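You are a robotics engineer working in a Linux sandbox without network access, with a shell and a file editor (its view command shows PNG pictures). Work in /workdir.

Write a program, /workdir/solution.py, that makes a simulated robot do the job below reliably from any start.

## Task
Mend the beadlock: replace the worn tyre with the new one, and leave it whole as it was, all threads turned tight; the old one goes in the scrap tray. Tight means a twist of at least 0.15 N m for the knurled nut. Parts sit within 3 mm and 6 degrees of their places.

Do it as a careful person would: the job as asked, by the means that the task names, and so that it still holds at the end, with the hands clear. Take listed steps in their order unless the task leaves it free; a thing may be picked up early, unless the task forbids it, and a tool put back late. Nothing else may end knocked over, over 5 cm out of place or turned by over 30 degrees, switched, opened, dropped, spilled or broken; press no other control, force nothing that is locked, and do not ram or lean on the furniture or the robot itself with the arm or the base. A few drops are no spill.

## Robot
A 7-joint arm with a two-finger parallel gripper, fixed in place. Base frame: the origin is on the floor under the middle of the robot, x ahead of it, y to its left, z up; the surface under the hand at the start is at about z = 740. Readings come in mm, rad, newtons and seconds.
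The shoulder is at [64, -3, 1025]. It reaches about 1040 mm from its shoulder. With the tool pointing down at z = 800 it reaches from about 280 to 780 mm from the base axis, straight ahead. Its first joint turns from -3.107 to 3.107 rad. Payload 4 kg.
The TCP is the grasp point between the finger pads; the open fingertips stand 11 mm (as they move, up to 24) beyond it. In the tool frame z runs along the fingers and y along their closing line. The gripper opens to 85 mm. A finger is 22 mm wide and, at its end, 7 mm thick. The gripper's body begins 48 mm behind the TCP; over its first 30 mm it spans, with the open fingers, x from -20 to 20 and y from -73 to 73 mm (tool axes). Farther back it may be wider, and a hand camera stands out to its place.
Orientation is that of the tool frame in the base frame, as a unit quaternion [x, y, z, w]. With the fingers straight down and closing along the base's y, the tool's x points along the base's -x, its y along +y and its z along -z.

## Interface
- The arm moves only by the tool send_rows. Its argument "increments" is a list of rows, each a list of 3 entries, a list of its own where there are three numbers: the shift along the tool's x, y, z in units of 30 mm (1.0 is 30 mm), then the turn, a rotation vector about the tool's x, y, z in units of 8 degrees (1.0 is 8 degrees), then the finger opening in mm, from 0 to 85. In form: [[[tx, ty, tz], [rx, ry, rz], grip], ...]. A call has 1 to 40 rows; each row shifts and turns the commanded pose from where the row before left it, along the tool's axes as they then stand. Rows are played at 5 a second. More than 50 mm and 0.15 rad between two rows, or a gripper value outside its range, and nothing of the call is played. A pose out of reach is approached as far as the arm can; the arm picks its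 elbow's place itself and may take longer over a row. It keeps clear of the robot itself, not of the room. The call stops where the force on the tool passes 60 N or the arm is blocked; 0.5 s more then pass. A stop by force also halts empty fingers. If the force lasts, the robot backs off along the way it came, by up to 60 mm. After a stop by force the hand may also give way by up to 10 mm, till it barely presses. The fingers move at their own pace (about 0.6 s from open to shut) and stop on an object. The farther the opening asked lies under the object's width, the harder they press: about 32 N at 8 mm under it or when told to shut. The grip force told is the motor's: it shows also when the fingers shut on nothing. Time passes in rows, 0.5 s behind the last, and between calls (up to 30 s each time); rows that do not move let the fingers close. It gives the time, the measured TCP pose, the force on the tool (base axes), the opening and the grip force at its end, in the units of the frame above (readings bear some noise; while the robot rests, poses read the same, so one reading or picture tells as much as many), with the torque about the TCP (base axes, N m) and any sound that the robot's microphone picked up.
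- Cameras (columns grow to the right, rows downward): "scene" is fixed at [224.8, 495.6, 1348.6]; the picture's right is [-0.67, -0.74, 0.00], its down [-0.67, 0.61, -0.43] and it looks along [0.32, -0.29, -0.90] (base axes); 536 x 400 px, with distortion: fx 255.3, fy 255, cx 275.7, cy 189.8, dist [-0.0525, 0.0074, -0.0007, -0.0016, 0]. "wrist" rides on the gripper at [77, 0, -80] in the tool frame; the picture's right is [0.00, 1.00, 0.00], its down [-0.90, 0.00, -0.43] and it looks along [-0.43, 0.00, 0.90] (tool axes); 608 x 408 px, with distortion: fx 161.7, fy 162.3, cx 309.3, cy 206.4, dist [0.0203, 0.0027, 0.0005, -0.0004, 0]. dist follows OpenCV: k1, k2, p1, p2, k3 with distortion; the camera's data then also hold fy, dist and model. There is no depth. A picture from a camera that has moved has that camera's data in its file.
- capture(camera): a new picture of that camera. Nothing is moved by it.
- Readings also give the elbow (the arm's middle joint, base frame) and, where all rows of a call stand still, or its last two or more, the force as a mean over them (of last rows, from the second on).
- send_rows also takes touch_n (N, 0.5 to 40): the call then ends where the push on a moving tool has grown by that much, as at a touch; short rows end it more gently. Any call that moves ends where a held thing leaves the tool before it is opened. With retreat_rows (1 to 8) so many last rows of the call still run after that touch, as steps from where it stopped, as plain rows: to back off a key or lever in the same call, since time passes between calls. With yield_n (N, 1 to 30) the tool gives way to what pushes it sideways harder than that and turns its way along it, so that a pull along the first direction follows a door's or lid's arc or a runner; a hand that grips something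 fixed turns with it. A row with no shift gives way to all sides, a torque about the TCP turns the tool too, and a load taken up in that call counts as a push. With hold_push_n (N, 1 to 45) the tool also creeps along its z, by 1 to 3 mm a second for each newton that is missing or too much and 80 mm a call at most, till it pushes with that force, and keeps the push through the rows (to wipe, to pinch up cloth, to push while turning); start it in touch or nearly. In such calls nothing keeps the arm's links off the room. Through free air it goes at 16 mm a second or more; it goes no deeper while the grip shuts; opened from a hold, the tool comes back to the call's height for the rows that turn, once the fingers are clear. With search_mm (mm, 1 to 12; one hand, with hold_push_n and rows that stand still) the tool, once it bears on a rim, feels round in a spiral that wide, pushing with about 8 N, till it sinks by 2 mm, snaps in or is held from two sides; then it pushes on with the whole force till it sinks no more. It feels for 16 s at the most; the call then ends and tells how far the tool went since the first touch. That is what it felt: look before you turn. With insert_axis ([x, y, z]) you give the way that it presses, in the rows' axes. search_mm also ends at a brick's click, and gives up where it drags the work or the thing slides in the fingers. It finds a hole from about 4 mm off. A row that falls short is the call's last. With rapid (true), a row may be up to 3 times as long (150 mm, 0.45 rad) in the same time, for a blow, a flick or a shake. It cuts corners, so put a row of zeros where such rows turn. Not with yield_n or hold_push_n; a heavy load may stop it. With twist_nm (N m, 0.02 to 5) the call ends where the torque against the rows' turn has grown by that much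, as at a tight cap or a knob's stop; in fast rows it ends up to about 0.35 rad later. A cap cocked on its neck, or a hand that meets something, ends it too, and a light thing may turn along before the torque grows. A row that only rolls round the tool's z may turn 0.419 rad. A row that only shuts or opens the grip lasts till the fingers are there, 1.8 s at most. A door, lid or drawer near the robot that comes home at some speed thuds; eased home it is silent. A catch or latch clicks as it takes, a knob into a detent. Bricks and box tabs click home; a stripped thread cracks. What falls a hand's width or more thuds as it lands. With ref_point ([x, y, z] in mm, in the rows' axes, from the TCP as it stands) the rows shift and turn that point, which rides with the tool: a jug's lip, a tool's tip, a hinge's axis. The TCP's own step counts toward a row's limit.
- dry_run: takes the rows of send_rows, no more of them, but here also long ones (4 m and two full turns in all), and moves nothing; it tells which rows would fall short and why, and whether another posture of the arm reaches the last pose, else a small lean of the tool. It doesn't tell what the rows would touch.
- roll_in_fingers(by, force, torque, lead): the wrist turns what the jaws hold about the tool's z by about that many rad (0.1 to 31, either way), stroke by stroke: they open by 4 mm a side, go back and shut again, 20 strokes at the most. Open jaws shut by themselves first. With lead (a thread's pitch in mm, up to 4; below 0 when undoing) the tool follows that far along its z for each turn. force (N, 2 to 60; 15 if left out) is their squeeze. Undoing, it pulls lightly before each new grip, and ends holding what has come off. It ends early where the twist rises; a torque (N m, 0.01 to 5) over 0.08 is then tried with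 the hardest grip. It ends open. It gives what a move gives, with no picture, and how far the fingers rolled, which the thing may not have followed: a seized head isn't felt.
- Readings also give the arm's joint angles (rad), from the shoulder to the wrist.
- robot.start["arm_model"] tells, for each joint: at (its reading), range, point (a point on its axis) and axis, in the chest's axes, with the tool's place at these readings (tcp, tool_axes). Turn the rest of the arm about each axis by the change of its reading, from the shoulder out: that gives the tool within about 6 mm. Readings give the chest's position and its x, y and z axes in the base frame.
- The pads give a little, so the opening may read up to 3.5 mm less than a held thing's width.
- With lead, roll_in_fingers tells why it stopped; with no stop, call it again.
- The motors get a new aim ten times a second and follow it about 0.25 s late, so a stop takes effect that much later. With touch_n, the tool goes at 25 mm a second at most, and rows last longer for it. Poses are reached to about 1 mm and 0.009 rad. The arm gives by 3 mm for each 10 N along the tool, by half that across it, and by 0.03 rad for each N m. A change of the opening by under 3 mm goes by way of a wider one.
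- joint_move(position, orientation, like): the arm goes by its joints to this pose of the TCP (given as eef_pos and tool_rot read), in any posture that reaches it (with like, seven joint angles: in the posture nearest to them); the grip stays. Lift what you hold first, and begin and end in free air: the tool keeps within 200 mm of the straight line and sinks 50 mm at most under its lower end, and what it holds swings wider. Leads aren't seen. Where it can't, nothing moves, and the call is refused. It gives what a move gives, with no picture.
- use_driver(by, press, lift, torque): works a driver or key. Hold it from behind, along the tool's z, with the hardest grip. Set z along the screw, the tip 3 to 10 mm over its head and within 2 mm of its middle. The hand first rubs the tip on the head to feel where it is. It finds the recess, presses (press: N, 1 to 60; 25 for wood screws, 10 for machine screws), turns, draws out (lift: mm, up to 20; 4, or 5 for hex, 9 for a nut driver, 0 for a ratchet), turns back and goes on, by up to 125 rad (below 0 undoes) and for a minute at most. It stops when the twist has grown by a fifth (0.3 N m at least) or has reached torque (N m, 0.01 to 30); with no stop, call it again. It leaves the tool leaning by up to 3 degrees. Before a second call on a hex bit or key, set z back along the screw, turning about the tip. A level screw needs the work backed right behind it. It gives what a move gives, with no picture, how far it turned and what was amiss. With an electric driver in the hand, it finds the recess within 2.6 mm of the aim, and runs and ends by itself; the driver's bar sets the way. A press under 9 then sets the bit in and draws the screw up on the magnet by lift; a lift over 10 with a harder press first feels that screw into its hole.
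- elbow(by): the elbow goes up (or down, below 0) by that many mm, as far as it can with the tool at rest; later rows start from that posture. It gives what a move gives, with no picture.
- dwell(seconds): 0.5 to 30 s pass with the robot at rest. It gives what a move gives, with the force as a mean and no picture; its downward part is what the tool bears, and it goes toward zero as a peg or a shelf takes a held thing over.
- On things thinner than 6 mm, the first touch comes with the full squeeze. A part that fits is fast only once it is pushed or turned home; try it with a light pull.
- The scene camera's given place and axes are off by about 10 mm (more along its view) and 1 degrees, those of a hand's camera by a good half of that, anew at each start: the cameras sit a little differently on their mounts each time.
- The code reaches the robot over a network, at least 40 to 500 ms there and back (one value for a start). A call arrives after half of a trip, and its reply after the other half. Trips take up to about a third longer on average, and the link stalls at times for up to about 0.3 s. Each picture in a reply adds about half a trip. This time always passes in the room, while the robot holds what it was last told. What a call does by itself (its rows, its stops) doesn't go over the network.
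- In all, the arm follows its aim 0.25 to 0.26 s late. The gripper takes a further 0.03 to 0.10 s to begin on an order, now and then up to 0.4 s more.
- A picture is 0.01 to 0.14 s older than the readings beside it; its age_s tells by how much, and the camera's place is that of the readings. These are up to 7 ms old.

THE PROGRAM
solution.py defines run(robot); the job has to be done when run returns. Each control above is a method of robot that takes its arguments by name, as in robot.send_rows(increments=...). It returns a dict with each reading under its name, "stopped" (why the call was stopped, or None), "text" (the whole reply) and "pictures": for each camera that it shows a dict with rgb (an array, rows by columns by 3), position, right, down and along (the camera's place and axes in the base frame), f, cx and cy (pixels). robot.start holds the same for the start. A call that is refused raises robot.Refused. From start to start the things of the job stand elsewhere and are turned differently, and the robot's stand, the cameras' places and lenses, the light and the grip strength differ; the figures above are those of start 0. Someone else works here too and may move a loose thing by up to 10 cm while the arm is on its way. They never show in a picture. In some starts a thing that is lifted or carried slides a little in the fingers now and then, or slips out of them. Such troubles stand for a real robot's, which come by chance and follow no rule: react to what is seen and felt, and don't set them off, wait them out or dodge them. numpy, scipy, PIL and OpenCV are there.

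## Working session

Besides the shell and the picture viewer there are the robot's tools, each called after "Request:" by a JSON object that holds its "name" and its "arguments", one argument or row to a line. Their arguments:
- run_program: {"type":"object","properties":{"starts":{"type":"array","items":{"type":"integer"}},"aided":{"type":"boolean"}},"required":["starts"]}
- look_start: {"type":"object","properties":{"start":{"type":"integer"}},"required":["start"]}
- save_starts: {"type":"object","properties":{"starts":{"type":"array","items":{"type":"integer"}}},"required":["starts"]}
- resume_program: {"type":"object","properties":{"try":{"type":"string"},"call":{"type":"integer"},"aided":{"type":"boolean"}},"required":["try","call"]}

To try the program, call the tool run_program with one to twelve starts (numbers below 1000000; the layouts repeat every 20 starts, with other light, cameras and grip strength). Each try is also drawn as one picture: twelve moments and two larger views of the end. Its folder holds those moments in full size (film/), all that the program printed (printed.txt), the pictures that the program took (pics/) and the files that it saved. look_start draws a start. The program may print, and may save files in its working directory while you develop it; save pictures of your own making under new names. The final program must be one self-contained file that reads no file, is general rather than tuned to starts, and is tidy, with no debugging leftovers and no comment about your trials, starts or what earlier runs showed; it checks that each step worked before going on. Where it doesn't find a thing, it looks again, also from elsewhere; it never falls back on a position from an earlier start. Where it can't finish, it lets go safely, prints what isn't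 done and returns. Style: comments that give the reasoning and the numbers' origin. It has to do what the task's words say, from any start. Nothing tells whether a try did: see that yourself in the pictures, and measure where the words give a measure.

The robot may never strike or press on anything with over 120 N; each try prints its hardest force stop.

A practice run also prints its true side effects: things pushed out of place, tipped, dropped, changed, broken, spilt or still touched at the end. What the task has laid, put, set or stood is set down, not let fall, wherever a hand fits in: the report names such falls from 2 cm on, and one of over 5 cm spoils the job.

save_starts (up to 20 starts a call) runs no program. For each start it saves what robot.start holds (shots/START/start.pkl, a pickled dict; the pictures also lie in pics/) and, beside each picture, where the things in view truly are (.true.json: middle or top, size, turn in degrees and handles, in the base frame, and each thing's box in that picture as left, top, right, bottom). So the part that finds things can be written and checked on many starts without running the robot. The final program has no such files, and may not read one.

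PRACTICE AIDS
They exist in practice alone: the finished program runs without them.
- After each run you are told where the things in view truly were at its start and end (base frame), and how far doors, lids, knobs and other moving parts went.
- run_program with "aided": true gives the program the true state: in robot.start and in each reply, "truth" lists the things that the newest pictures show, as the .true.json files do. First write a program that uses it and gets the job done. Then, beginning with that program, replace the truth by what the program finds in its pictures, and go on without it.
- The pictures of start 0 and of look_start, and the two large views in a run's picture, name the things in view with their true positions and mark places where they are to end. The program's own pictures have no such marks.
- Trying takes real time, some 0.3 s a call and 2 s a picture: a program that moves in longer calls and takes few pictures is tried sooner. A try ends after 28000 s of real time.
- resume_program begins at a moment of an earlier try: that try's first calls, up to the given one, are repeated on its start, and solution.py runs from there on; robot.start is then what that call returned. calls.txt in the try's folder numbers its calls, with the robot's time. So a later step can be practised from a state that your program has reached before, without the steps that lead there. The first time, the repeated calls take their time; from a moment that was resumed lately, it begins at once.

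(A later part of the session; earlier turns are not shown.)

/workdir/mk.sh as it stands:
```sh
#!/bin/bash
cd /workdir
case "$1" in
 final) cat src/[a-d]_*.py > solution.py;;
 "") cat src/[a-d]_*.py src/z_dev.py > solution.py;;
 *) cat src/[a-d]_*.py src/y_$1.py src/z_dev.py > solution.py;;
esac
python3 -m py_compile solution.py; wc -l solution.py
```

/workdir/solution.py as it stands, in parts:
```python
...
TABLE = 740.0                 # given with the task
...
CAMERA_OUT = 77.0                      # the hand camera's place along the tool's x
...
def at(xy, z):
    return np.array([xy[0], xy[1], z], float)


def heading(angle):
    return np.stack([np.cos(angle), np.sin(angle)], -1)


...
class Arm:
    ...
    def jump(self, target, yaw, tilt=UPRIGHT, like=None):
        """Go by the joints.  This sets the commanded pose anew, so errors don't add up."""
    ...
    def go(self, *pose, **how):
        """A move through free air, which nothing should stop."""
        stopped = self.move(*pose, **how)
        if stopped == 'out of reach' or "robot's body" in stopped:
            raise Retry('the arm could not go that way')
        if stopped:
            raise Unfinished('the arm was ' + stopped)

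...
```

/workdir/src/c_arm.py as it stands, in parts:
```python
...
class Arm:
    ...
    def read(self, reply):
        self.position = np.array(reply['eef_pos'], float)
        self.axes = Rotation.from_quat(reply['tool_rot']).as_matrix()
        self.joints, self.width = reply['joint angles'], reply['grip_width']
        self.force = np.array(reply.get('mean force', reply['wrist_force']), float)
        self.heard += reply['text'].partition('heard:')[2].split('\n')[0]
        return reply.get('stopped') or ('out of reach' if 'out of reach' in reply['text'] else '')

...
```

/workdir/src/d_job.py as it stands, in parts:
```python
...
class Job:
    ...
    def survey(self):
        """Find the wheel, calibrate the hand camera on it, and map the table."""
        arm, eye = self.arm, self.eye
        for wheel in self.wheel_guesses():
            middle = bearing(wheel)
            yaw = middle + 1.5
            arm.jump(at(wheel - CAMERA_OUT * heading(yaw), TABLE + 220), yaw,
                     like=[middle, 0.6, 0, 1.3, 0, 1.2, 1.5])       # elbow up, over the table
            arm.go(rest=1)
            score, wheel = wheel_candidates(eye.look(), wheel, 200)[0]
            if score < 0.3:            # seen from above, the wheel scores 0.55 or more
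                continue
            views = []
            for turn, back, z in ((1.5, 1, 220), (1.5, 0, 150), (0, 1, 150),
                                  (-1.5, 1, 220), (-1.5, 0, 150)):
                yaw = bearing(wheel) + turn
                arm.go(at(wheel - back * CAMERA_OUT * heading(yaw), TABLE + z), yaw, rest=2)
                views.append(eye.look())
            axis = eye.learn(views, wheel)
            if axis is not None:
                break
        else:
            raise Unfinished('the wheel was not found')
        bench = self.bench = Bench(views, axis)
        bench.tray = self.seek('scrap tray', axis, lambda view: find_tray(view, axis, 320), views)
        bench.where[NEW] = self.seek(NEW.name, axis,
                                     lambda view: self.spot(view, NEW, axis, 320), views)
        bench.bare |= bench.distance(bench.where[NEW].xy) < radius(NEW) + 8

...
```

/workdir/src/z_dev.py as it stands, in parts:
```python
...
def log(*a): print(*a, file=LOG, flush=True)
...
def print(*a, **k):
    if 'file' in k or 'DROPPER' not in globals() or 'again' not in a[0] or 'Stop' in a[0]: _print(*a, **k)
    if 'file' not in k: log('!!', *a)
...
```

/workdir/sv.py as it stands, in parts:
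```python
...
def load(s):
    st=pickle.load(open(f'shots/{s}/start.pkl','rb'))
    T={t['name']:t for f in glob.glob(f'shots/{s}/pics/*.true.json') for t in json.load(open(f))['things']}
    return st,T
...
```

Request:
{"name": "run_program", "arguments": {
  "starts": [22,24,30,31,32,33,34,35,37,38,39,42],
  "aided": true
}}

```text
start 22: the program ran to its end; ended at 778 s after 215 calls; force stops 0; side effects: none; picture: runs/044_start22/film.png
truly, at the start (base frame, mm): inner rim middle [230.0, 567.0, 772.0], turned 0.0 degrees; new tyre middle [136.0, 694.0, 762.0], turned -175.0 degrees; outer rim middle [230.0, 567.0, 806.0], turned 0.0 degrees; knurled nut middle [230.0, 567.0, 830.0], turned 0.0 degrees; hub cap middle [230.0, 567.0, 842.0], turned 0.0 degrees; worn tyre middle [230.0, 567.0, 785.0], turned 0.0 degrees; scrap tray top [398.0, 659.0, 744.0], turned 34.0 degrees; red fuse middle [-279.0, 659.0, 756.0], turned 0.0 degrees; narrow terminal plug middle [-283.0, 715.0, 758.0], turned 0.0 degrees
truly, at the end (base frame, mm): inner rim middle [230.0, 567.0, 772.0], turned 0.0 degrees; new tyre middle [230.0, 567.0, 785.0], turned 176.0 degrees; outer rim middle [231.0, 567.0, 806.0], turned 0.0 degrees; knurled nut middle [230.0, 567.0, 829.0], turned 158.0 degrees; hub cap middle [230.0, 567.0, 842.0], turned 1.0 degrees; worn tyre middle [398.0, 658.0, 766.0], turned 1.0 degrees; scrap tray top [399.0, 660.0, 744.0], turned 34.0 degrees; scrap tray middle [399.0, 660.0, 753.0], turned 34.0 degrees; leaflet middle [336.0, 889.0, 873.0], turned 1.0 degrees; green jerry can middle [594.0, 617.0, 764.0], turned -7.0 degrees; thumb nut middle [607.0, 547.0, 748.0], turned 0.0 degrees
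The new tyre is on, the wheel is whole and tight, the worn tyre is in the tray.

start 24: the program ran to its end; ended at 772 s after 215 calls; force stops 0; side effects: none; picture: runs/044_start24/film.png
truly, at the start (base frame, mm): inner rim middle [330.0, 467.0, 772.0], turned 0.0 degrees; new tyre middle [180.0, 515.0, 762.0], turned 168.0 degrees; outer rim middle [330.0, 467.0, 806.0], turned 0.0 degrees; brass hub weight middle [330.0, 467.0, 820.0], turned 0.0 degrees; knurled nut middle [330.0, 467.0, 830.0], turned 0.0 degrees; hub cap middle [330.0, 467.0, 842.0], turned 0.0 degrees; worn tyre middle [330.0, 467.0, 785.0], turned 0.0 degrees; scrap tray top [486.0, 518.0, 744.0], turned 9.0 degrees; sand ladder middle [720.0, 321.0, 752.0], turned 0.0 degrees; ladder rest middle [720.0, 352.0, 745.0], turned 0.0 degrees; sand ladder middle [720.0, 383.0, 752.0], turned 0.0 degrees; scrap tray middle [486.0, 518.0, 753.0], turned 9.0 degrees; thumb nut middle [707.0, 447.0, 748.0], turned 0.0 degrees
truly, at the end (base frame, mm): inner rim middle [330.0, 467.0, 772.0], turned -1.0 degrees; new tyre middle [330.0, 466.0, 785.0], turned 151.0 degrees; outer rim middle [330.0, 467.0, 806.0], turned 4.0 degrees; knurled nut middle [330.0, 467.0, 829.0], turned 53.0 degrees; hub cap middle [330.0, 467.0, 842.0], turned 0.0 degrees; worn tyre middle [488.0, 517.0, 766.0], turned -14.0 degrees; scrap tray top [486.0, 518.0, 744.0], turned 9.0 degrees; scrap tray middle [486.0, 518.0, 753.0], turned 9.0 degrees; leaflet middle [385.0, 761.0, 873.0], turned 7.0 degrees; green jerry can middle [694.0, 517.0, 764.0], turned -7.0 degrees; thumb nut middle [707.0, 447.0, 748.0], turned 0.0 degrees
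The new tyre is on, the wheel is whole and tight, the worn tyre is in the tray.

start 30: the program ran to its end; ended at 815 s after 242 calls; force stops 0; side effects: none; picture: runs/044_start30/film.png
truly, at the start (base frame, mm): new tyre middle [179.0, 583.0, 762.0], turned 13.0 degrees; outer rim middle [330.0, 517.0, 806.0], turned 0.0 degrees; brass hub weight middle [330.0, 517.0, 820.0], turned 0.0 degrees; knurled nut middle [330.0, 517.0, 830.0], turned 0.0 degrees; hub cap middle [330.0, 517.0, 842.0], turned 0.0 degrees; worn tyre middle [330.0, 517.0, 785.0], turned 0.0 degrees; scrap tray top [480.0, 501.0, 744.0], turned -6.0 degrees; red fuse middle [-179.0, 609.0, 756.0], turned 0.0 degrees; blue fuse middle [-255.0, 609.0, 756.0], turned 0.0 degrees; narrow terminal plug middle [-183.0, 665.0, 758.0], turned 0.0 degrees; wide terminal plug middle [-243.0, 665.0, 758.0], turned 0.0 degrees; fuse holder middle [-217.0, 667.0, 747.0], turned 0.0 degrees; relay middle [-187.0, 719.0, 761.0], turned 0.0 degrees; radio module middle [-245.0, 719.0, 754.0], turned 0.0 degrees
truly, at the end (base frame, mm): inner rim middle [330.0, 517.0, 772.0], turned -3.0 degrees; new tyre middle [329.0, 517.0, 785.0], turned -3.0 degrees; outer rim middle [330.0, 517.0, 806.0], turned -5.0 degrees; knurled nut middle [330.0, 517.0, 829.0], turned 157.0 degrees; hub cap middle [330.0, 517.0, 842.0], turned -4.0 degrees; worn tyre middle [480.0, 498.0, 766.0], turned -35.0 degrees; scrap tray top [479.0, 501.0, 744.0], turned -6.0 degrees; scrap tray middle [479.0, 501.0, 753.0], turned -6.0 degrees; leaflet middle [403.0, 865.0, 873.0], turned -18.0 degrees; sand ladder middle [720.0, 433.0, 752.0], turned 0.0 degrees
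outer rim: the jaws closed to 0 mm; trying again
The new tyre is on, the wheel is whole and tight, the worn tyre is in the tray.

start 31: the program ran to its end; ended at 763 s after 214 calls; force stops 0; side effects: none; picture: runs/044_start31/film.png
truly, at the start (base frame, mm): inner rim middle [330.0, 517.0, 772.0], turned 0.0 degrees; new tyre middle [178.0, 573.0, 762.0], turned -173.0 degrees; outer rim middle [330.0, 517.0, 806.0], turned 0.0 degrees; brass hub weight middle [330.0, 517.0, 820.0], turned 0.0 degrees; knurled nut middle [330.0, 517.0, 830.0], turned 0.0 degrees; hub cap middle [330.0, 517.0, 842.0], turned 0.0 degrees; worn tyre middle [330.0, 517.0, 785.0], turned 0.0 degrees; scrap tray top [517.0, 454.0, 744.0], turned 13.0 degrees; scrap tray middle [517.0, 454.0, 753.0], turned 13.0 degrees; sand ladder middle [720.0, 371.0, 752.0], turned 0.0 degrees; ladder rest middle [720.0, 402.0, 745.0], turned 0.0 degrees; sand ladder middle [720.0, 433.0, 752.0], turned 0.0 degrees
truly, at the end (base frame, mm): inner rim middle [330.0, 517.0, 772.0], turned -1.0 degrees; new tyre middle [330.0, 516.0, 785.0], turned 172.0 degrees; outer rim middle [330.0, 517.0, 806.0], turned 4.0 degrees; knurled nut middle [330.0, 517.0, 829.0], turned 54.0 degrees; hub cap middle [330.0, 517.0, 842.0], turned -2.0 degrees; worn tyre middle [518.0, 451.0, 766.0], turned -15.0 degrees; scrap tray top [517.0, 455.0, 744.0], turned 13.0 degrees; scrap tray middle [517.0, 455.0, 753.0], turned 13.0 degrees; leaflet middle [400.0, 860.0, 873.0], turned 8.0 degrees; green jerry can middle [694.0, 567.0, 764.0], turned -7.0 degrees; thumb nut middle [707.0, 497.0, 748.0], turned 0.0 degrees; sand ladder middle [720.0, 433.0, 752.0], turned 0.0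 degrees
The new tyre is on, the wheel is whole and tight, the worn tyre is in the tray.

start 32: the program ran to its end; ended at 728 s after 214 calls; force stops 0; side effects: none; picture: runs/044_start32/film.png
truly, at the start (base frame, mm): inner rim middle [330.0, 467.0, 772.0], turned 0.0 degrees; new tyre middle [179.0, 471.0, 762.0], turned 147.0 degrees; outer rim middle [330.0, 467.0, 806.0], turned 0.0 degrees; brass hub weight middle [330.0, 467.0, 820.0], turned 0.0 degrees; knurled nut middle [330.0, 467.0, 830.0], turned 0.0 degrees; hub cap middle [330.0, 467.0, 842.0], turned 0.0 degrees; worn tyre middle [330.0, 467.0, 785.0], turned 0.0 degrees; scrap tray top [529.0, 434.0, 744.0], turned 23.0 degrees; scrap tray middle [529.0, 434.0, 753.0], turned 23.0 degrees
truly, at the end (base frame, mm): inner rim middle [330.0, 467.0, 772.0], turned -2.0 degrees; new tyre middle [330.0, 467.0, 785.0], turned 145.0 degrees; outer rim middle [329.0, 467.0, 806.0], turned 5.0 degrees; knurled nut middle [330.0, 467.0, 829.0], turned 67.0 degrees; hub cap middle [330.0, 467.0, 842.0], turned 0.0 degrees; worn tyre middle [531.0, 431.0, 766.0], turned 3.0 degrees; scrap tray top [528.0, 434.0, 744.0], turned 23.0 degrees; leaflet middle [430.0, 708.0, 873.0], turned -13.0 degrees; scrap tray middle [528.0, 434.0, 753.0], turned 23.0 degrees; green jerry can middle [694.0, 517.0, 764.0], turned -7.0 degrees
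The new tyre is on, the wheel is whole and tight, the worn tyre is in the tray.

start 33: the program ran to its end; ended at 831 s after 263 calls; force stops 0; side effects: none; picture: runs/044_start33/film.png
truly, at the start (base frame, mm): inner rim middle [330.0, 467.0, 772.0], turned 0.0 degrees; new tyre middle [179.0, 423.0, 762.0], turned -78.0 degrees; outer rim middle [330.0, 467.0, 806.0], turned 0.0 degrees; brass hub weight middle [330.0, 467.0, 820.0], turned 0.0 degrees; knurled nut middle [330.0, 467.0, 830.0], turned 0.0 degrees; hub cap middle [330.0, 467.0, 842.0], turned 0.0 degrees; worn tyre middle [330.0, 467.0, 785.0], turned 0.0 degrees; scrap tray top [518.0, 454.0, 744.0], turned -39.0 degrees
truly, at the end (base frame, mm): inner rim middle [330.0, 467.0, 772.0], turned 1.0 degrees; new tyre middle [330.0, 467.0, 785.0], turned -93.0 degrees; outer rim middle [330.0, 467.0, 806.0], turned 5.0 degrees; knurled nut middle [330.0, 467.0, 829.0], turned 145.0 degrees; hub cap middle [330.0, 467.0, 842.0], turned 0.0 degrees; worn tyre middle [515.0, 444.0, 766.0], turned -13.0 degrees; scrap tray top [513.0, 447.0, 744.0], turned -40.0 degrees; scrap tray middle [513.0, 447.0, 753.0], turned -40.0 degrees; leaflet middle [436.0, 814.0, 873.0], turned 0.0 degrees; green jerry can middle [694.0, 517.0, 764.0], turned -7.0 degrees
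knurled nut: the jaws closed to 0 mm; trying again
The new tyre is on, the wheel is whole and tight, the worn tyre is in the tray.

start 34: the program ran to its end; ended at 816 s after 215 calls; force stops 0; side effects: none; picture: runs/044_start34/film.png
truly, at the start (base frame, mm): inner rim middle [417.0, -380.0, 772.0], turned -90.0 degrees; new tyre middle [385.0, -233.0, 762.0], turned -115.0 degrees; outer rim middle [417.0, -380.0, 806.0], turned -90.0 degrees; knurled nut middle [417.0, -380.0, 830.0], turned -90.0 degrees; hub cap middle [417.0, -380.0, 842.0], turned -90.0 degrees; worn tyre middle [417.0, -380.0, 785.0], turned -90.0 degrees; scrap tray top [457.0, -574.0, 744.0], turned -73.0 degrees; scrap tray middle [457.0, -574.0, 753.0], turned -73.0 degrees
truly, at the end (base frame, mm): inner rim middle [417.0, -380.0, 772.0], turned -86.0 degrees; new tyre middle [417.0, -380.0, 785.0], turned -123.0 degrees; outer rim middle [417.0, -379.0, 806.0], turned -91.0 degrees; knurled nut middle [417.0, -380.0, 829.0], turned -31.0 degrees; hub cap middle [417.0, -380.0, 842.0], turned -90.0 degrees; worn tyre middle [458.0, -574.0, 766.0], turned -74.0 degrees; scrap tray top [457.0, -573.0, 744.0], turned -73.0 degrees; scrap tray middle [457.0, -573.0, 753.0], turned -73.0 degrees; leaflet middle [695.0, -498.0, 873.0], turned -88.0 degrees; green jerry can middle [467.0, -744.0, 764.0], turned -97.0 degrees; thumb nut middle [397.0, -757.0, 748.0], turned -90.0 degrees; sand ladder middle [333.0, -770.0, 752.0], turned -90.0 degrees
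The new tyre is on, the wheel is whole and tight, the worn tyre is in the tray.

start 35: the program ran to its end; ended at 768 s after 215 calls; force stops 0; side effects: none; picture: runs/044_start35/film.png
truly, at the start (base frame, mm): inner rim middle [230.0, 517.0, 772.0], turned 0.0 degrees; new tyre middle [159.0, 645.0, 762.0], turned -12.0 degrees; outer rim middle [230.0, 517.0, 806.0], turned 0.0 degrees; knurled nut middle [230.0, 517.0, 830.0], turned 0.0 degrees; hub cap middle [230.0, 517.0, 842.0], turned 0.0 degrees; worn tyre middle [230.0, 517.0, 785.0], turned 0.0 degrees; scrap tray top [379.0, 512.0, 744.0], turned -3.0 degrees
truly, at the end (base frame, mm): inner rim middle [230.0, 517.0, 772.0], turned 1.0 degrees; new tyre middle [230.0, 516.0, 785.0], turned -22.0 degrees; outer rim middle [230.0, 517.0, 806.0], turned 1.0 degrees; knurled nut middle [230.0, 517.0, 829.0], turned 161.0 degrees; hub cap middle [230.0, 517.0, 842.0], turned 0.0 degrees; worn tyre middle [380.0, 513.0, 766.0], turned -35.0 degrees; scrap tray top [380.0, 512.0, 744.0], turned -3.0 degrees; scrap tray middle [380.0, 512.0, 753.0], turned -3.0 degrees; leaflet middle [272.0, 853.0, 873.0], turned -6.0 degrees
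The new tyre is on, the wheel is whole and tight, the worn tyre is in the tray.

start 37: the program ran to its end; ended at 727 s after 215 calls; force stops 0; side effects: none; picture: runs/044_start37/film.png
truly, at the start (base frame, mm): inner rim middle [280.0, 517.0, 772.0], turned 0.0 degrees; new tyre middle [141.0, 608.0, 762.0], turned -176.0 degrees; outer rim middle [280.0, 517.0, 806.0], turned 0.0 degrees; knurled nut middle [280.0, 517.0, 830.0], turned 0.0 degrees; hub cap middle [280.0, 517.0, 842.0], turned 0.0 degrees; worn tyre middle [280.0, 517.0, 785.0], turned 0.0 degrees; scrap tray top [483.0, 498.0, 744.0], turned -15.0 degrees
truly, at the end (base frame, mm): inner rim middle [280.0, 517.0, 772.0], turned 1.0 degrees; new tyre middle [280.0, 517.0, 785.0], turned 170.0 degrees; outer rim middle [280.0, 517.0, 806.0], turned -1.0 degrees; knurled nut middle [280.0, 517.0, 829.0], turned 142.0 degrees; hub cap middle [280.0, 517.0, 842.0], turned 0.0 degrees; worn tyre middle [484.0, 497.0, 766.0], turned -37.0 degrees; scrap tray top [482.0, 498.0, 744.0], turned -15.0 degrees; leaflet middle [434.0, 728.0, 873.0], turned -3.0 degrees; scrap tray middle [482.0, 498.0, 753.0], turned -15.0 degrees; green jerry can middle [644.0, 567.0, 764.0], turned -7.0 degrees; thumb nut middle [657.0, 497.0, 748.0], turned 0.0 degrees
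The new tyre is on, the wheel is whole and tight, the worn tyre is in the tray.

start 38: the program ran to its end; ended at 743 s after 214 calls; force stops 0; side effects: none; picture: runs/044_start38/film.png
truly, at the start (base frame, mm): inner rim middle [330.0, 467.0, 772.0], turned 0.0 degrees; new tyre middle [189.0, 484.0, 762.0], turned 116.0 degrees; outer rim middle [330.0, 467.0, 806.0], turned 0.0 degrees; knurled nut middle [330.0, 467.0, 830.0], turned 0.0 degrees; hub cap middle [330.0, 467.0, 842.0], turned 0.0 degrees; worn tyre middle [330.0, 467.0, 785.0], turned 0.0 degrees; scrap tray top [533.0, 436.0, 744.0], turned 31.0 degrees; scrap tray middle [533.0, 436.0, 753.0], turned 31.0 degrees
truly, at the end (base frame, mm): inner rim middle [330.0, 467.0, 772.0], turned -1.0 degrees; new tyre middle [330.0, 466.0, 785.0], turned 124.0 degrees; outer rim middle [330.0, 467.0, 806.0], turned 1.0 degrees; knurled nut middle [330.0, 467.0, 829.0], turned 20.0 degrees; hub cap middle [330.0, 467.0, 842.0], turned 0.0 degrees; worn tyre middle [536.0, 438.0, 766.0], turned 12.0 degrees; scrap tray top [533.0, 436.0, 744.0], turned 31.0 degrees; leaflet middle [389.0, 686.0, 873.0], turned 1.0 degrees; scrap tray middle [533.0, 436.0, 753.0], turned 31.0 degrees
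The new tyre is on, the wheel is whole and tight, the worn tyre is in the tray.

start 39: the program ran to its end; ended at 759 s after 228 calls; force stops 0; side effects: none; picture: runs/044_start39/film.png
truly, at the start (base frame, mm): inner rim middle [280.0, 517.0, 772.0], turned 0.0 degrees; new tyre middle [58.0, 508.0, 762.0], turned 53.0 degrees; outer rim middle [280.0, 517.0, 806.0], turned 0.0 degrees; knurled nut middle [280.0, 517.0, 830.0], turned 0.0 degrees; hub cap middle [280.0, 517.0, 842.0], turned 0.0 degrees; worn tyre middle [280.0, 517.0, 785.0], turned 0.0 degrees; scrap tray top [462.0, 493.0, 744.0], turned -25.0 degrees; scrap tray middle [462.0, 493.0, 753.0], turned -25.0 degrees
truly, at the end (base frame, mm): inner rim middle [280.0, 517.0, 772.0], turned 0.0 degrees; new tyre middle [279.0, 516.0, 785.0], turned 30.0 degrees; outer rim middle [280.0, 517.0, 806.0], turned 3.0 degrees; knurled nut middle [280.0, 517.0, 829.0], turned -159.0 degrees; hub cap middle [280.0, 517.0, 842.0], turned 0.0 degrees; worn tyre middle [462.0, 491.0, 766.0], turned -55.0 degrees; scrap tray top [462.0, 494.0, 744.0], turned -25.0 degrees; scrap tray middle [462.0, 494.0, 753.0], turned -25.0 degrees; leaflet middle [377.0, 801.0, 873.0], turned 13.0 degrees; green jerry can middle [644.0, 567.0, 764.0], turned -7.0 degrees; thumb nut middle [657.0, 497.0, 748.0], turned 0.0 degrees
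knurled nut: it slipped out of the fingers; trying again
The new tyre is on, the wheel is whole and tight, the worn tyre is in the tray.

start 42: the program ran to its end; ended at 757 s after 216 calls; force stops 0; side effects: none; picture: runs/044_start42/film.png
truly, at the start (base frame, mm): inner rim middle [230.0, 567.0, 772.0], turned 0.0 degrees; new tyre middle [136.0, 694.0, 762.0], turned -175.0 degrees; outer rim middle [230.0, 567.0, 806.0], turned 0.0 degrees; knurled nut middle [230.0, 567.0, 830.0], turned 0.0 degrees; hub cap middle [230.0, 567.0, 842.0], turned 0.0 degrees; worn tyre middle [230.0, 567.0, 785.0], turned 0.0 degrees; scrap tray top [398.0, 659.0, 744.0], turned 34.0 degrees
truly, at the end (base frame, mm): inner rim middle [230.0, 567.0, 772.0], turned 1.0 degrees; new tyre middle [230.0, 567.0, 785.0], turned 175.0 degrees; outer rim middle [230.0, 567.0, 806.0], turned 0.0 degrees; knurled nut middle [230.0, 567.0, 829.0], turned 160.0 degrees; hub cap middle [230.0, 567.0, 842.0], turned 0.0 degrees; worn tyre middle [401.0, 661.0, 766.0], turned 2.0 degrees; scrap tray top [398.0, 658.0, 744.0], turned 34.0 degrees; scrap tray middle [398.0, 658.0, 753.0], turned 34.0 degrees; leaflet middle [336.0, 889.0, 873.0], turned 1.0 degrees; green jerry can middle [594.0, 617.0, 764.0], turned -7.0 degrees; thumb nut middle [607.0, 547.0, 748.0], turned 0.0 degrees; sand ladder middle [620.0, 483.0, 752.0], turned 0.0 degrees
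The new tyre is on, the wheel is whole and tight, the worn tyre is in the tray.
```

```bash
cd /workdir; grep ">> scrap" -A62 runs/044_start33/log.txt | sed 's/PIC.*\(worn\[[^]]*\] y[-0-9]* t[0-9]*\).*\(tray\[[^]]*\]\).*/PIC \1 \2/' | sed 's/ j3 \S* j7 \S*//' | cut -c1-150 | tail -38; grep -o "^[0-9]* PIC\|tray\[[^]]*\]" runs/044_start33/log.txt | paste -sd' ' | sed 's/\([0-9]* PIC\)/\n\1/g' | awk '{if ($3!=p && $3!="") print; if ($3!="") p=$3}'
```

```text
     find_tray [515.7 454.1] 140 = (520.7,451.6;2.4) 
     best_yaw worn tyre (520.7,451.6;744.0) = -0.71 
108 t363 send 4r g0  -> 496.0 418.6 907.4 y-0.71 F 0.4 0.0 -0.8 w30.9 
109 t365 send 5r g0  -> 494.0 421.8 826.0 y-0.71 F 0.2 0.5 -1.1 w30.9  
110 t367 send 5r g0 touch_n=5 -> 493.3 419.2 801.4 y-0.71 F -0.3 -0.1 -1.1 w30.9  
111 t369 send 10r g0 touch_n=5.0 -> 492.7 419.5 789.9 y-0.71 F -0.5 0.0 0.4 w30.9  stopped in row 10: TOUCH
     set_down (520.7,451.6;744.0) -0.71 781.00 = 0.52 
112 t370 send 2r g40  -> 492.7 419.4 789.9 y-0.71 F 0.3 -0.1 0.1 w39.7  
113 t372 send 1r g48  -> 490.7 417.4 789.7 y-0.71 F 0.5 0.2 2.2 w48.0  
114 t373 send 4r g48  -> 481.4 409.1 832.3 y-0.71 F 0.3 0.3 -0.6 w48.0  
115 t374 send 3r g48  -> 484.1 407.9 906.7 y-0.71 F -0.2 0.4 0.5 w48.0 
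116 t375 join  -> 483.2 408.3 905.3 y-0.71 F -0.1 -0.3 -0.5 w48.0 
     best_yaw worn tyre (520.7,451.6;744.0) 0.00 = -1.62 
117 t378 send 9r g48  -> 446.9 455.1 904.3 y-1.62 F -0.2 0.3 0.1 w48.0 
118 PIC worn[515,444,766] y-13 t0 tray[513,447,753]
     find_part worn tyre [520.7 451.6] 160 = (515.9,444.0;744.0) 
     best_yaw worn tyre (515.9,444.0;744.0) 0.00 = -0.79 
119 t380 send 8r g48  -> 463.2 393.3 904.8 y-0.79 F 0.1 0.1 -0.2 w48.0 
120 PIC worn[515,444,766] y-13 t0 tray[513,447,753]
     find_part worn tyre [515.9 444. ] 160 = (515.6,444.6;744.0) 
121 t383 send 9r g60  -> 288.3 489.6 905.1 y-0.52 F -0.4 -0.1 -0.0 w60.0 
122 PIC worn[515,444,766] y-13 t0 tray[513,447,753]
     blue share 0.00
>> put_on new tyre
     best_yaw new tyre (179.1,422.8;740.0) 0.00 = -0.26 
123 t385 send 9r g48  -> 158.4 349.2 904.5 y-0.26 F 0.1 -0.1 -0.2 w47.9  
124 PIC worn[515,444,766] y-13 t0 tray[513,447,753]
     find_part new tyre [179.1 422.8] 160 = (180.0,423.2;740.0) 
     best_yaw new tyre (180.0,423.2;740.0) 0.00 = -0.27 
125 t387 send 3r g48  -> 159.7 351.3 904.4 y-0.26 F -0.0 -0.0 0.1 w47.9  
126 t388 send 4r g48  -> 166.0 368.5 829.1 y-0.27 F -0.4 0.3 -0.1 w47.9  
127 t391 send 10r g48 touch_n=7 -> 169.3 380.1 784.4 y-0.26 F 0.1 0.0 -0.6 w47.9  
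128 t392 send 2r g38  -> 169.2 382.7 785.4 y-0.26 F -0.4 0.2 0.2 w37.8  
129 t394 send 4r g0  -> 169.3 382.7 785.4 y-0.26 F -0.1 -0.4 0.0 w31.7  
130 t395 send 6r g0 touch_n=15 -> 168.2 382.5 811.3 y-0.26 F 0.1 -0.5 -0.5 w31.7  
131 t397 send 4r g0  -> 168.3 382.6 906.4 y-0.26 F -0.2 -0.4 -1.0 w31.1  
132 t399 send 7r g0  -> 307.8 426.8 903.0 y-0.51 F 0.3 0.2 -1.1 w31.1 
133 t400 send 2r g0  -> 307.5 426.9 894.7 y-0.51 F 0.9 -0.4 -0.3 w31.1 
4 PIC tray[518,454,753] 
118 PIC tray[513,447,753] 
```

```bash
cd /workdir; for d in runs/03[124]_start*; do python3 - $d <<'E'
import sys,re,pickle,numpy as np
from scipy import ndimage
d=sys.argv[1]
try: L=open(d+'/log.txt').read().split('\n'); b=pickle.load(open(d+'/bench.pk','rb'))
except: sys.exit()
S={'hub cap':'cap','knurled nut':'nut','brass weight':'wgt','outer rim':'rim','new tyre':'new','worn tyre':'worn'}
cur=None
for i,l in enumerate(L):
    m=re.match(r'>> \w+ (.*)',l)
    if m and m[1] in S: cur=S[m[1]]
    if 'DROP' in l:
        p=re.search(r'-> (\S+) (\S+) (\S+)',L[i+1]); p=np.array([float(x) for x in p.groups()])
        q=None
        for k in L[i+1:i+60]:
            t=re.search(cur+r'\[([^]]*)\] y\S+ (t\d+)',k)
            if t and 'PIC' in k: q=np.array([float(x) for x in t[1].split(',')]); tt=t[2]; break
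        print('%-11s %-4s %s'%(d[5:],cur,l.split()[1]), 'hand',p.astype(int), 'from wheel %3.0f'%np.hypot(*(p[:2]-b['axis'])), '->', 'LOST' if q is None else '%s %s went %3.0f'%(q.astype(int),tt,np.hypot(*(q[:2]-p[:2]))))
E
done | sort -k2,2 | cut -c1-130
```

```text
031_start3  cap  lift hand [ 433 -350  905] from wheel  26 -> [ 417 -330  844] t0 went  26
031_start4  cap  lift hand [331 376 903] from wheel  90 -> [350 346 748] t90 went  36
031_start5  cap  travel hand [430 396 904] from wheel 121 -> [432 413 746] t0 went  17
032_start0  cap  travel hand [330 445 906] from wheel  72 -> [329 491 814] t180 went  46
032_start1  cap  travel hand [ 324 -502  903] from wheel 117 -> [ 387 -455  814] t4 went  78
032_start2  cap  travel hand [227 494 905] from wheel  72 -> [257 476 746] t180 went  35
032_start4  cap  travel hand [330 467 905] from wheel   0 -> [329 443 814] t0 went  24
032_start5  cap  travel hand [428 421 904] from wheel  95 -> [432 483 814] t2 went  62
032_start6  cap  travel hand [328 346 903] from wheel 121 -> [327 364 746] t0 went  18
034_start0  cap  travel hand [330 395 905] from wheel 121 -> [ 135 -172    8] t90 went 600
034_start1  cap  travel hand [ 417 -430  903] from wheel   1 -> [ 220 -511  748] t90 went 213
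034_start3  cap  travel hand [ 447 -371  905] from wheel  51 -> [ 433 -356  814] t1 went  21
034_start6  cap  travel hand [329 370 904] from wheel  96 -> [330 435 814] t1 went  65
034_start7  cap  travel hand [330 447 905] from wheel 120 -> [327 487 746] t0 went  40
034_start7  cap  travel hand [331 566 904] from wheel   1 -> [388 504 748] t85 went  84
032_start0  new  travel hand [310 477 904] from wheel  44 -> [343 517 790] t27 went  51
032_start3  new  lift hand [ 404 -249  904] from wheel  82 -> [ 454 -181  762] t0 went  84
032_start4  new  travel hand [253 446 904] from wheel  80 -> [174 496 762] t0 went  94
032_start7  new  lift hand [115 570 810] from wheel 216 -> [120 608 762] t0 went  37
034_start1  new  travel hand [ 395 -372  905] from wheel  61 -> LOST
034_start5  new  travel hand [382 474 903] from wheel  64 -> [278 371  22] t180 went 147
034_start7  new  travel hand [283 533 903] from wheel  57 -> [217 569 762] t0 went  75
031_start1  nut  travel hand [ 384 -429  904] from wheel  33 -> [ 393 -425  820] t41 went  10
031_start2  nut  travel hand [185 505 905] from wheel  76 -> [184 496 745] t0 went   9
031_start3  nut  travel hand [ 327 -329  905] from wheel  89 -> [ 332 -332  745] t0 went   5
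031_start5  nut  travel hand [374 423 906] from wheel 109 -> [372 427 745] t0 went   5
032_start0  nut  lift hand [335 506 904] from wheel  11 -> [330 517 836] t0 went  12
032_start1  nut  travel hand [ 400 -429  904] from wheel  16 -> [ 236 -426  745] t180 went 165
032_start2  nut  travel hand [192 566 905] from wheel  38 -> [ 77 536 745] t0 went 120
032_start2  nut  travel hand [221 566 905] from wheel   8 -> [230 567 836] t0 went   8
032_start3  nut  lift hand [ 406 -330  905] from wheel  10 -> [ 354 -337  749] t164 went  53
032_start4  nut  travel hand [314 458 903] from wheel  18 -> [305 456 813] t1 went  10
032_start5  nut  travel hand [431 516 905] from wheel   1 -> [297 559 745] t180 went 141
032_start7  nut  lift hand [319 562 904] from wheel  12 -> [330 567 836] t0 went  11
034_start1  nut  lift hand [ 297 -430  786] from wheel 119 -> [ 298 -430  745] t0 went   0
034_start1  nut  travel hand [ 325 -429  905] from wheel  91 -> [ 344 -420  745] t0 went  20
034_start6  nut  travel hand [272 387 905] from wheel  98 -> [276 390 745] t0 went   5
034_start7  nut  travel hand [219 521 905] from wheel 120 -> [162 454 745] t0 went  89
034_start7  nut  travel hand [329 565 905] from wheel   2 -> [462 433 745] t0 went 187
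031_start0  rim  lift hand [329 517 884] from wheel   1 -> [330 517 806] t0 went   1
031_start3  rim  travel hand [ 467 -314  904] from wheel  53 -> [ 543 -288  751] t0 went  80
031_start5  rim  travel hand [378 448 905] from wheel  86 -> [437 501 829] t59 went  78
032_start1  rim  travel hand [ 368 -358  902] from wheel  87 -> [ 431 -420  829] t61 went  88
032_start2  rim  travel hand [306 451 903] from wheel 139 -> [286 485 751] t0 went  40
032_start3  rim  travel hand [ 417 -330  905] from wheel   1 -> [ 501 -334  751] t180 went  83
032_start5  rim  travel hand [316 362 905] from wheel 191 -> [345 403 755] t9 went  49
032_start5  rim  travel hand [410 495 905] from wheel  29 -> [352 460 751] t0 went  68
032_start6  rim  travel hand [410 382 905] from wheel 117 -> [444 383 751] t180 went  33
032_start7  rim  travel hand [315 546 904] from wheel  26 -> [273 519 751] t180 went  50
034_start1  rim  travel hand [ 371 -401  902] from wheel  54 -> LOST
034_start5  rim  lift hand [431 516 874] from wheel   1 -> [430 517 806] t0 went   1
034_start6  rim  travel hand [472 319 905] from wheel 205 -> [968 -11  11] t0 went 596
031_start2  wgt  lift hand [230 566 868] from wheel   0 -> [230 567 820] t0 went   1
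031_start3  wgt  travel hand [ 357 -226  905] from wheel 120 -> [ 372 -251  743] t0 went  29
031_start4  wgt  travel hand [247 419 905] from wheel  96 -> [299 451 811] t0 went  60
031_start5  wgt  travel hand [369 551 904] from wheel  70 -> [407 529 811] t1 went  44
032_start1  wgt  travel hand [ 354 -393  905] from wheel  72 -> [ 303 -387  743] t0 went  52
032_start2  wgt  travel hand [157 470 904] from wheel 121 -> [163 468 743] t0 went   6
032_start2  wgt  travel hand [231 568 903] from wheel   2 -> [220 548 815] t28 went  23
032_start3  wgt  travel hand [ 376 -261  904] from wheel  80 -> [ 434 -121  743] t180 went 151
032_start5  wgt  travel hand [367 412 904] from wheel 121 -> [373 421 743] t0 went  10
032_start6  wgt  travel hand [397 365 906] from wheel 122 -> [382 383 743] t0 went  23
032_start7  wgt  travel hand [370 506 903] from wheel  72 -> [344 357 752] t90 went 152
034_start1  wgt  travel hand [ 379 -367  903] from wheel  73 -> [ 343 -484  743] t180 went 122
034_start1  wgt  travel hand [ 409 -417  906] from wheel  15 -> [ 404 -410  811] t179 went   9
034_start5  wgt  lift hand [429 516 872] from wheel   1 -> [430 517 820] t0 went   1
034_start6  wgt  lift hand [330 466 868] from wheel   0 -> [330 467 820] t0 went   1
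034_start7  wgt  travel hand [228 506 903] from wheel 118 -> [240 519 743] t0 went  17
031_start0  worn travel hand [379 514 904] from wheel  50 -> [336 520 791] t14 went  44
031_start3  worn lift hand [ 386 -301  873] from wheel  42 -> [ 418 -330  785] t0 went  43
031_start4  worn travel hand [399 497 906] from wheel  75 -> [305 391 793] t90 went 142
032_start1  worn travel hand [ 447 -561  904] from wheel 135 -> [ 449 -512  780] t16 went  49
032_start2  worn travel hand [345 629 904] from wheel 131 -> [352 656 784] t29 went  27
032_start4  worn travel hand [421 511 906] from wheel 101 -> [399 511 786] t26 went  22
034_start1  worn travel hand [ 446 -554  905] from wheel 128 -> [ 476 -549  788] t0 went  30
034_start7  worn lift hand [312 529 889] from wheel  42 -> [330 567 785] t0 went  42
```

```bash
cd /workdir; python3 - <<'E'
def sub(f,a,b):
    s=open(f).read(); assert s.count(a)==1,(f,a,s.count(a)); open(f,'w').write(s.replace(a,b))
sub('src/d_job.py','''            arm.jump(at(wheel - CAMERA_OUT * heading(yaw), TABLE + 220), yaw,
                     like=[middle, 0.6, 0, 1.3, 0, 1.2, 1.5])       # elbow up, over the table
            arm.go(rest=1)
''','''            over = at(wheel - CAMERA_OUT * heading(yaw), TABLE + 220)
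            with suppress(arm.robot.Refused):          # then it goes there in a straight line
                arm.jump(over, yaw, like=[middle, 0.6, 0, 1.3, 0, 1.2, 1.5])       # elbow up
            arm.go(over, yaw, rest=1)
''')
E
./mk.sh final; awk 'length>100{print FILENAME": "FNR}' solution.py; python3 -m pyflakes solution.py 2>&1 | head; grep -n -i "truth\|open(\|pickle\|trial\|debug\|start [0-9]\|earlier\|TODO" solution.py; grep -n "^class \|^def \|^# ---" solution.py | head -70; cp solution.py old/final_v1.py
```

```text
1491 solution.py
python3.13: No module named pyflakes
813:    def in_the_open(self, place):
1219:            if self.bench.on_wheel(place) or self.bench.in_the_open(place):
16:# ---------------------------------------------------------------- the things
60:def at(xy, z):
64:def heading(angle):
68:def bearing(xy):
73:def wrap(angle):
77:def gap(a, b):
81:def unit(v):
85:def radius(part):
89:def height(part):
93:def centre_of(part, place):
97:def half_height(part, axis):
103:def fingertip(width):
108:def tool_axes(yaw, tilt=UPRIGHT):
118:def grip_pose(part, place, yaw, pitch=0.0):
130:def hover_point(tcp, axes):
136:# -------------------------------------------------------------------- seeing
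137:def stated_pose(picture):
142:def pick(image, uv):
148:class View:
218:def grid(centre, half, step):
223:def band(inner, outer, step):
231:def smooth(image, kernel):
235:def ramp(value, low, high):
239:def peaks(score, places, apart, count):
249:def shades(rgb, wood):
272:def trace(view, image, points, normals, z, reach):
291:def silhouette(view, part, xy, base, normals):
304:def fit_outline(view, part, xy, base):
329:def fits(fit, part):
333:def find_part(view, part, near, within, shun):
362:def level_on_spindle(view, part, axis):
379:def edge_marks(view, colour, corners, reach):
403:def pose_scores(views, part, centres, axes, slack):
435:def find_fallen(views, part, cells, ground):
481:def hollow(views, centre, end):
500:def find_tray(view, near, within):
526:def wheel_candidates(view, near, within):
545:def calibrate(views, guesses, error):
586:# -------------------------------------------------------------------- moving
587:class Unfinished(Exception):
591:class Retry(Unfinished):
595:class Slipped(Retry):
599:class Arm:
713:class Eye:
764:# ------------------------------------------------------------------ the table
765:def hand_points(opening):
775:class Bench:
928:# -------------------------------------------------------------------- the job
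929:class Job:
1476:def run(robot):
```

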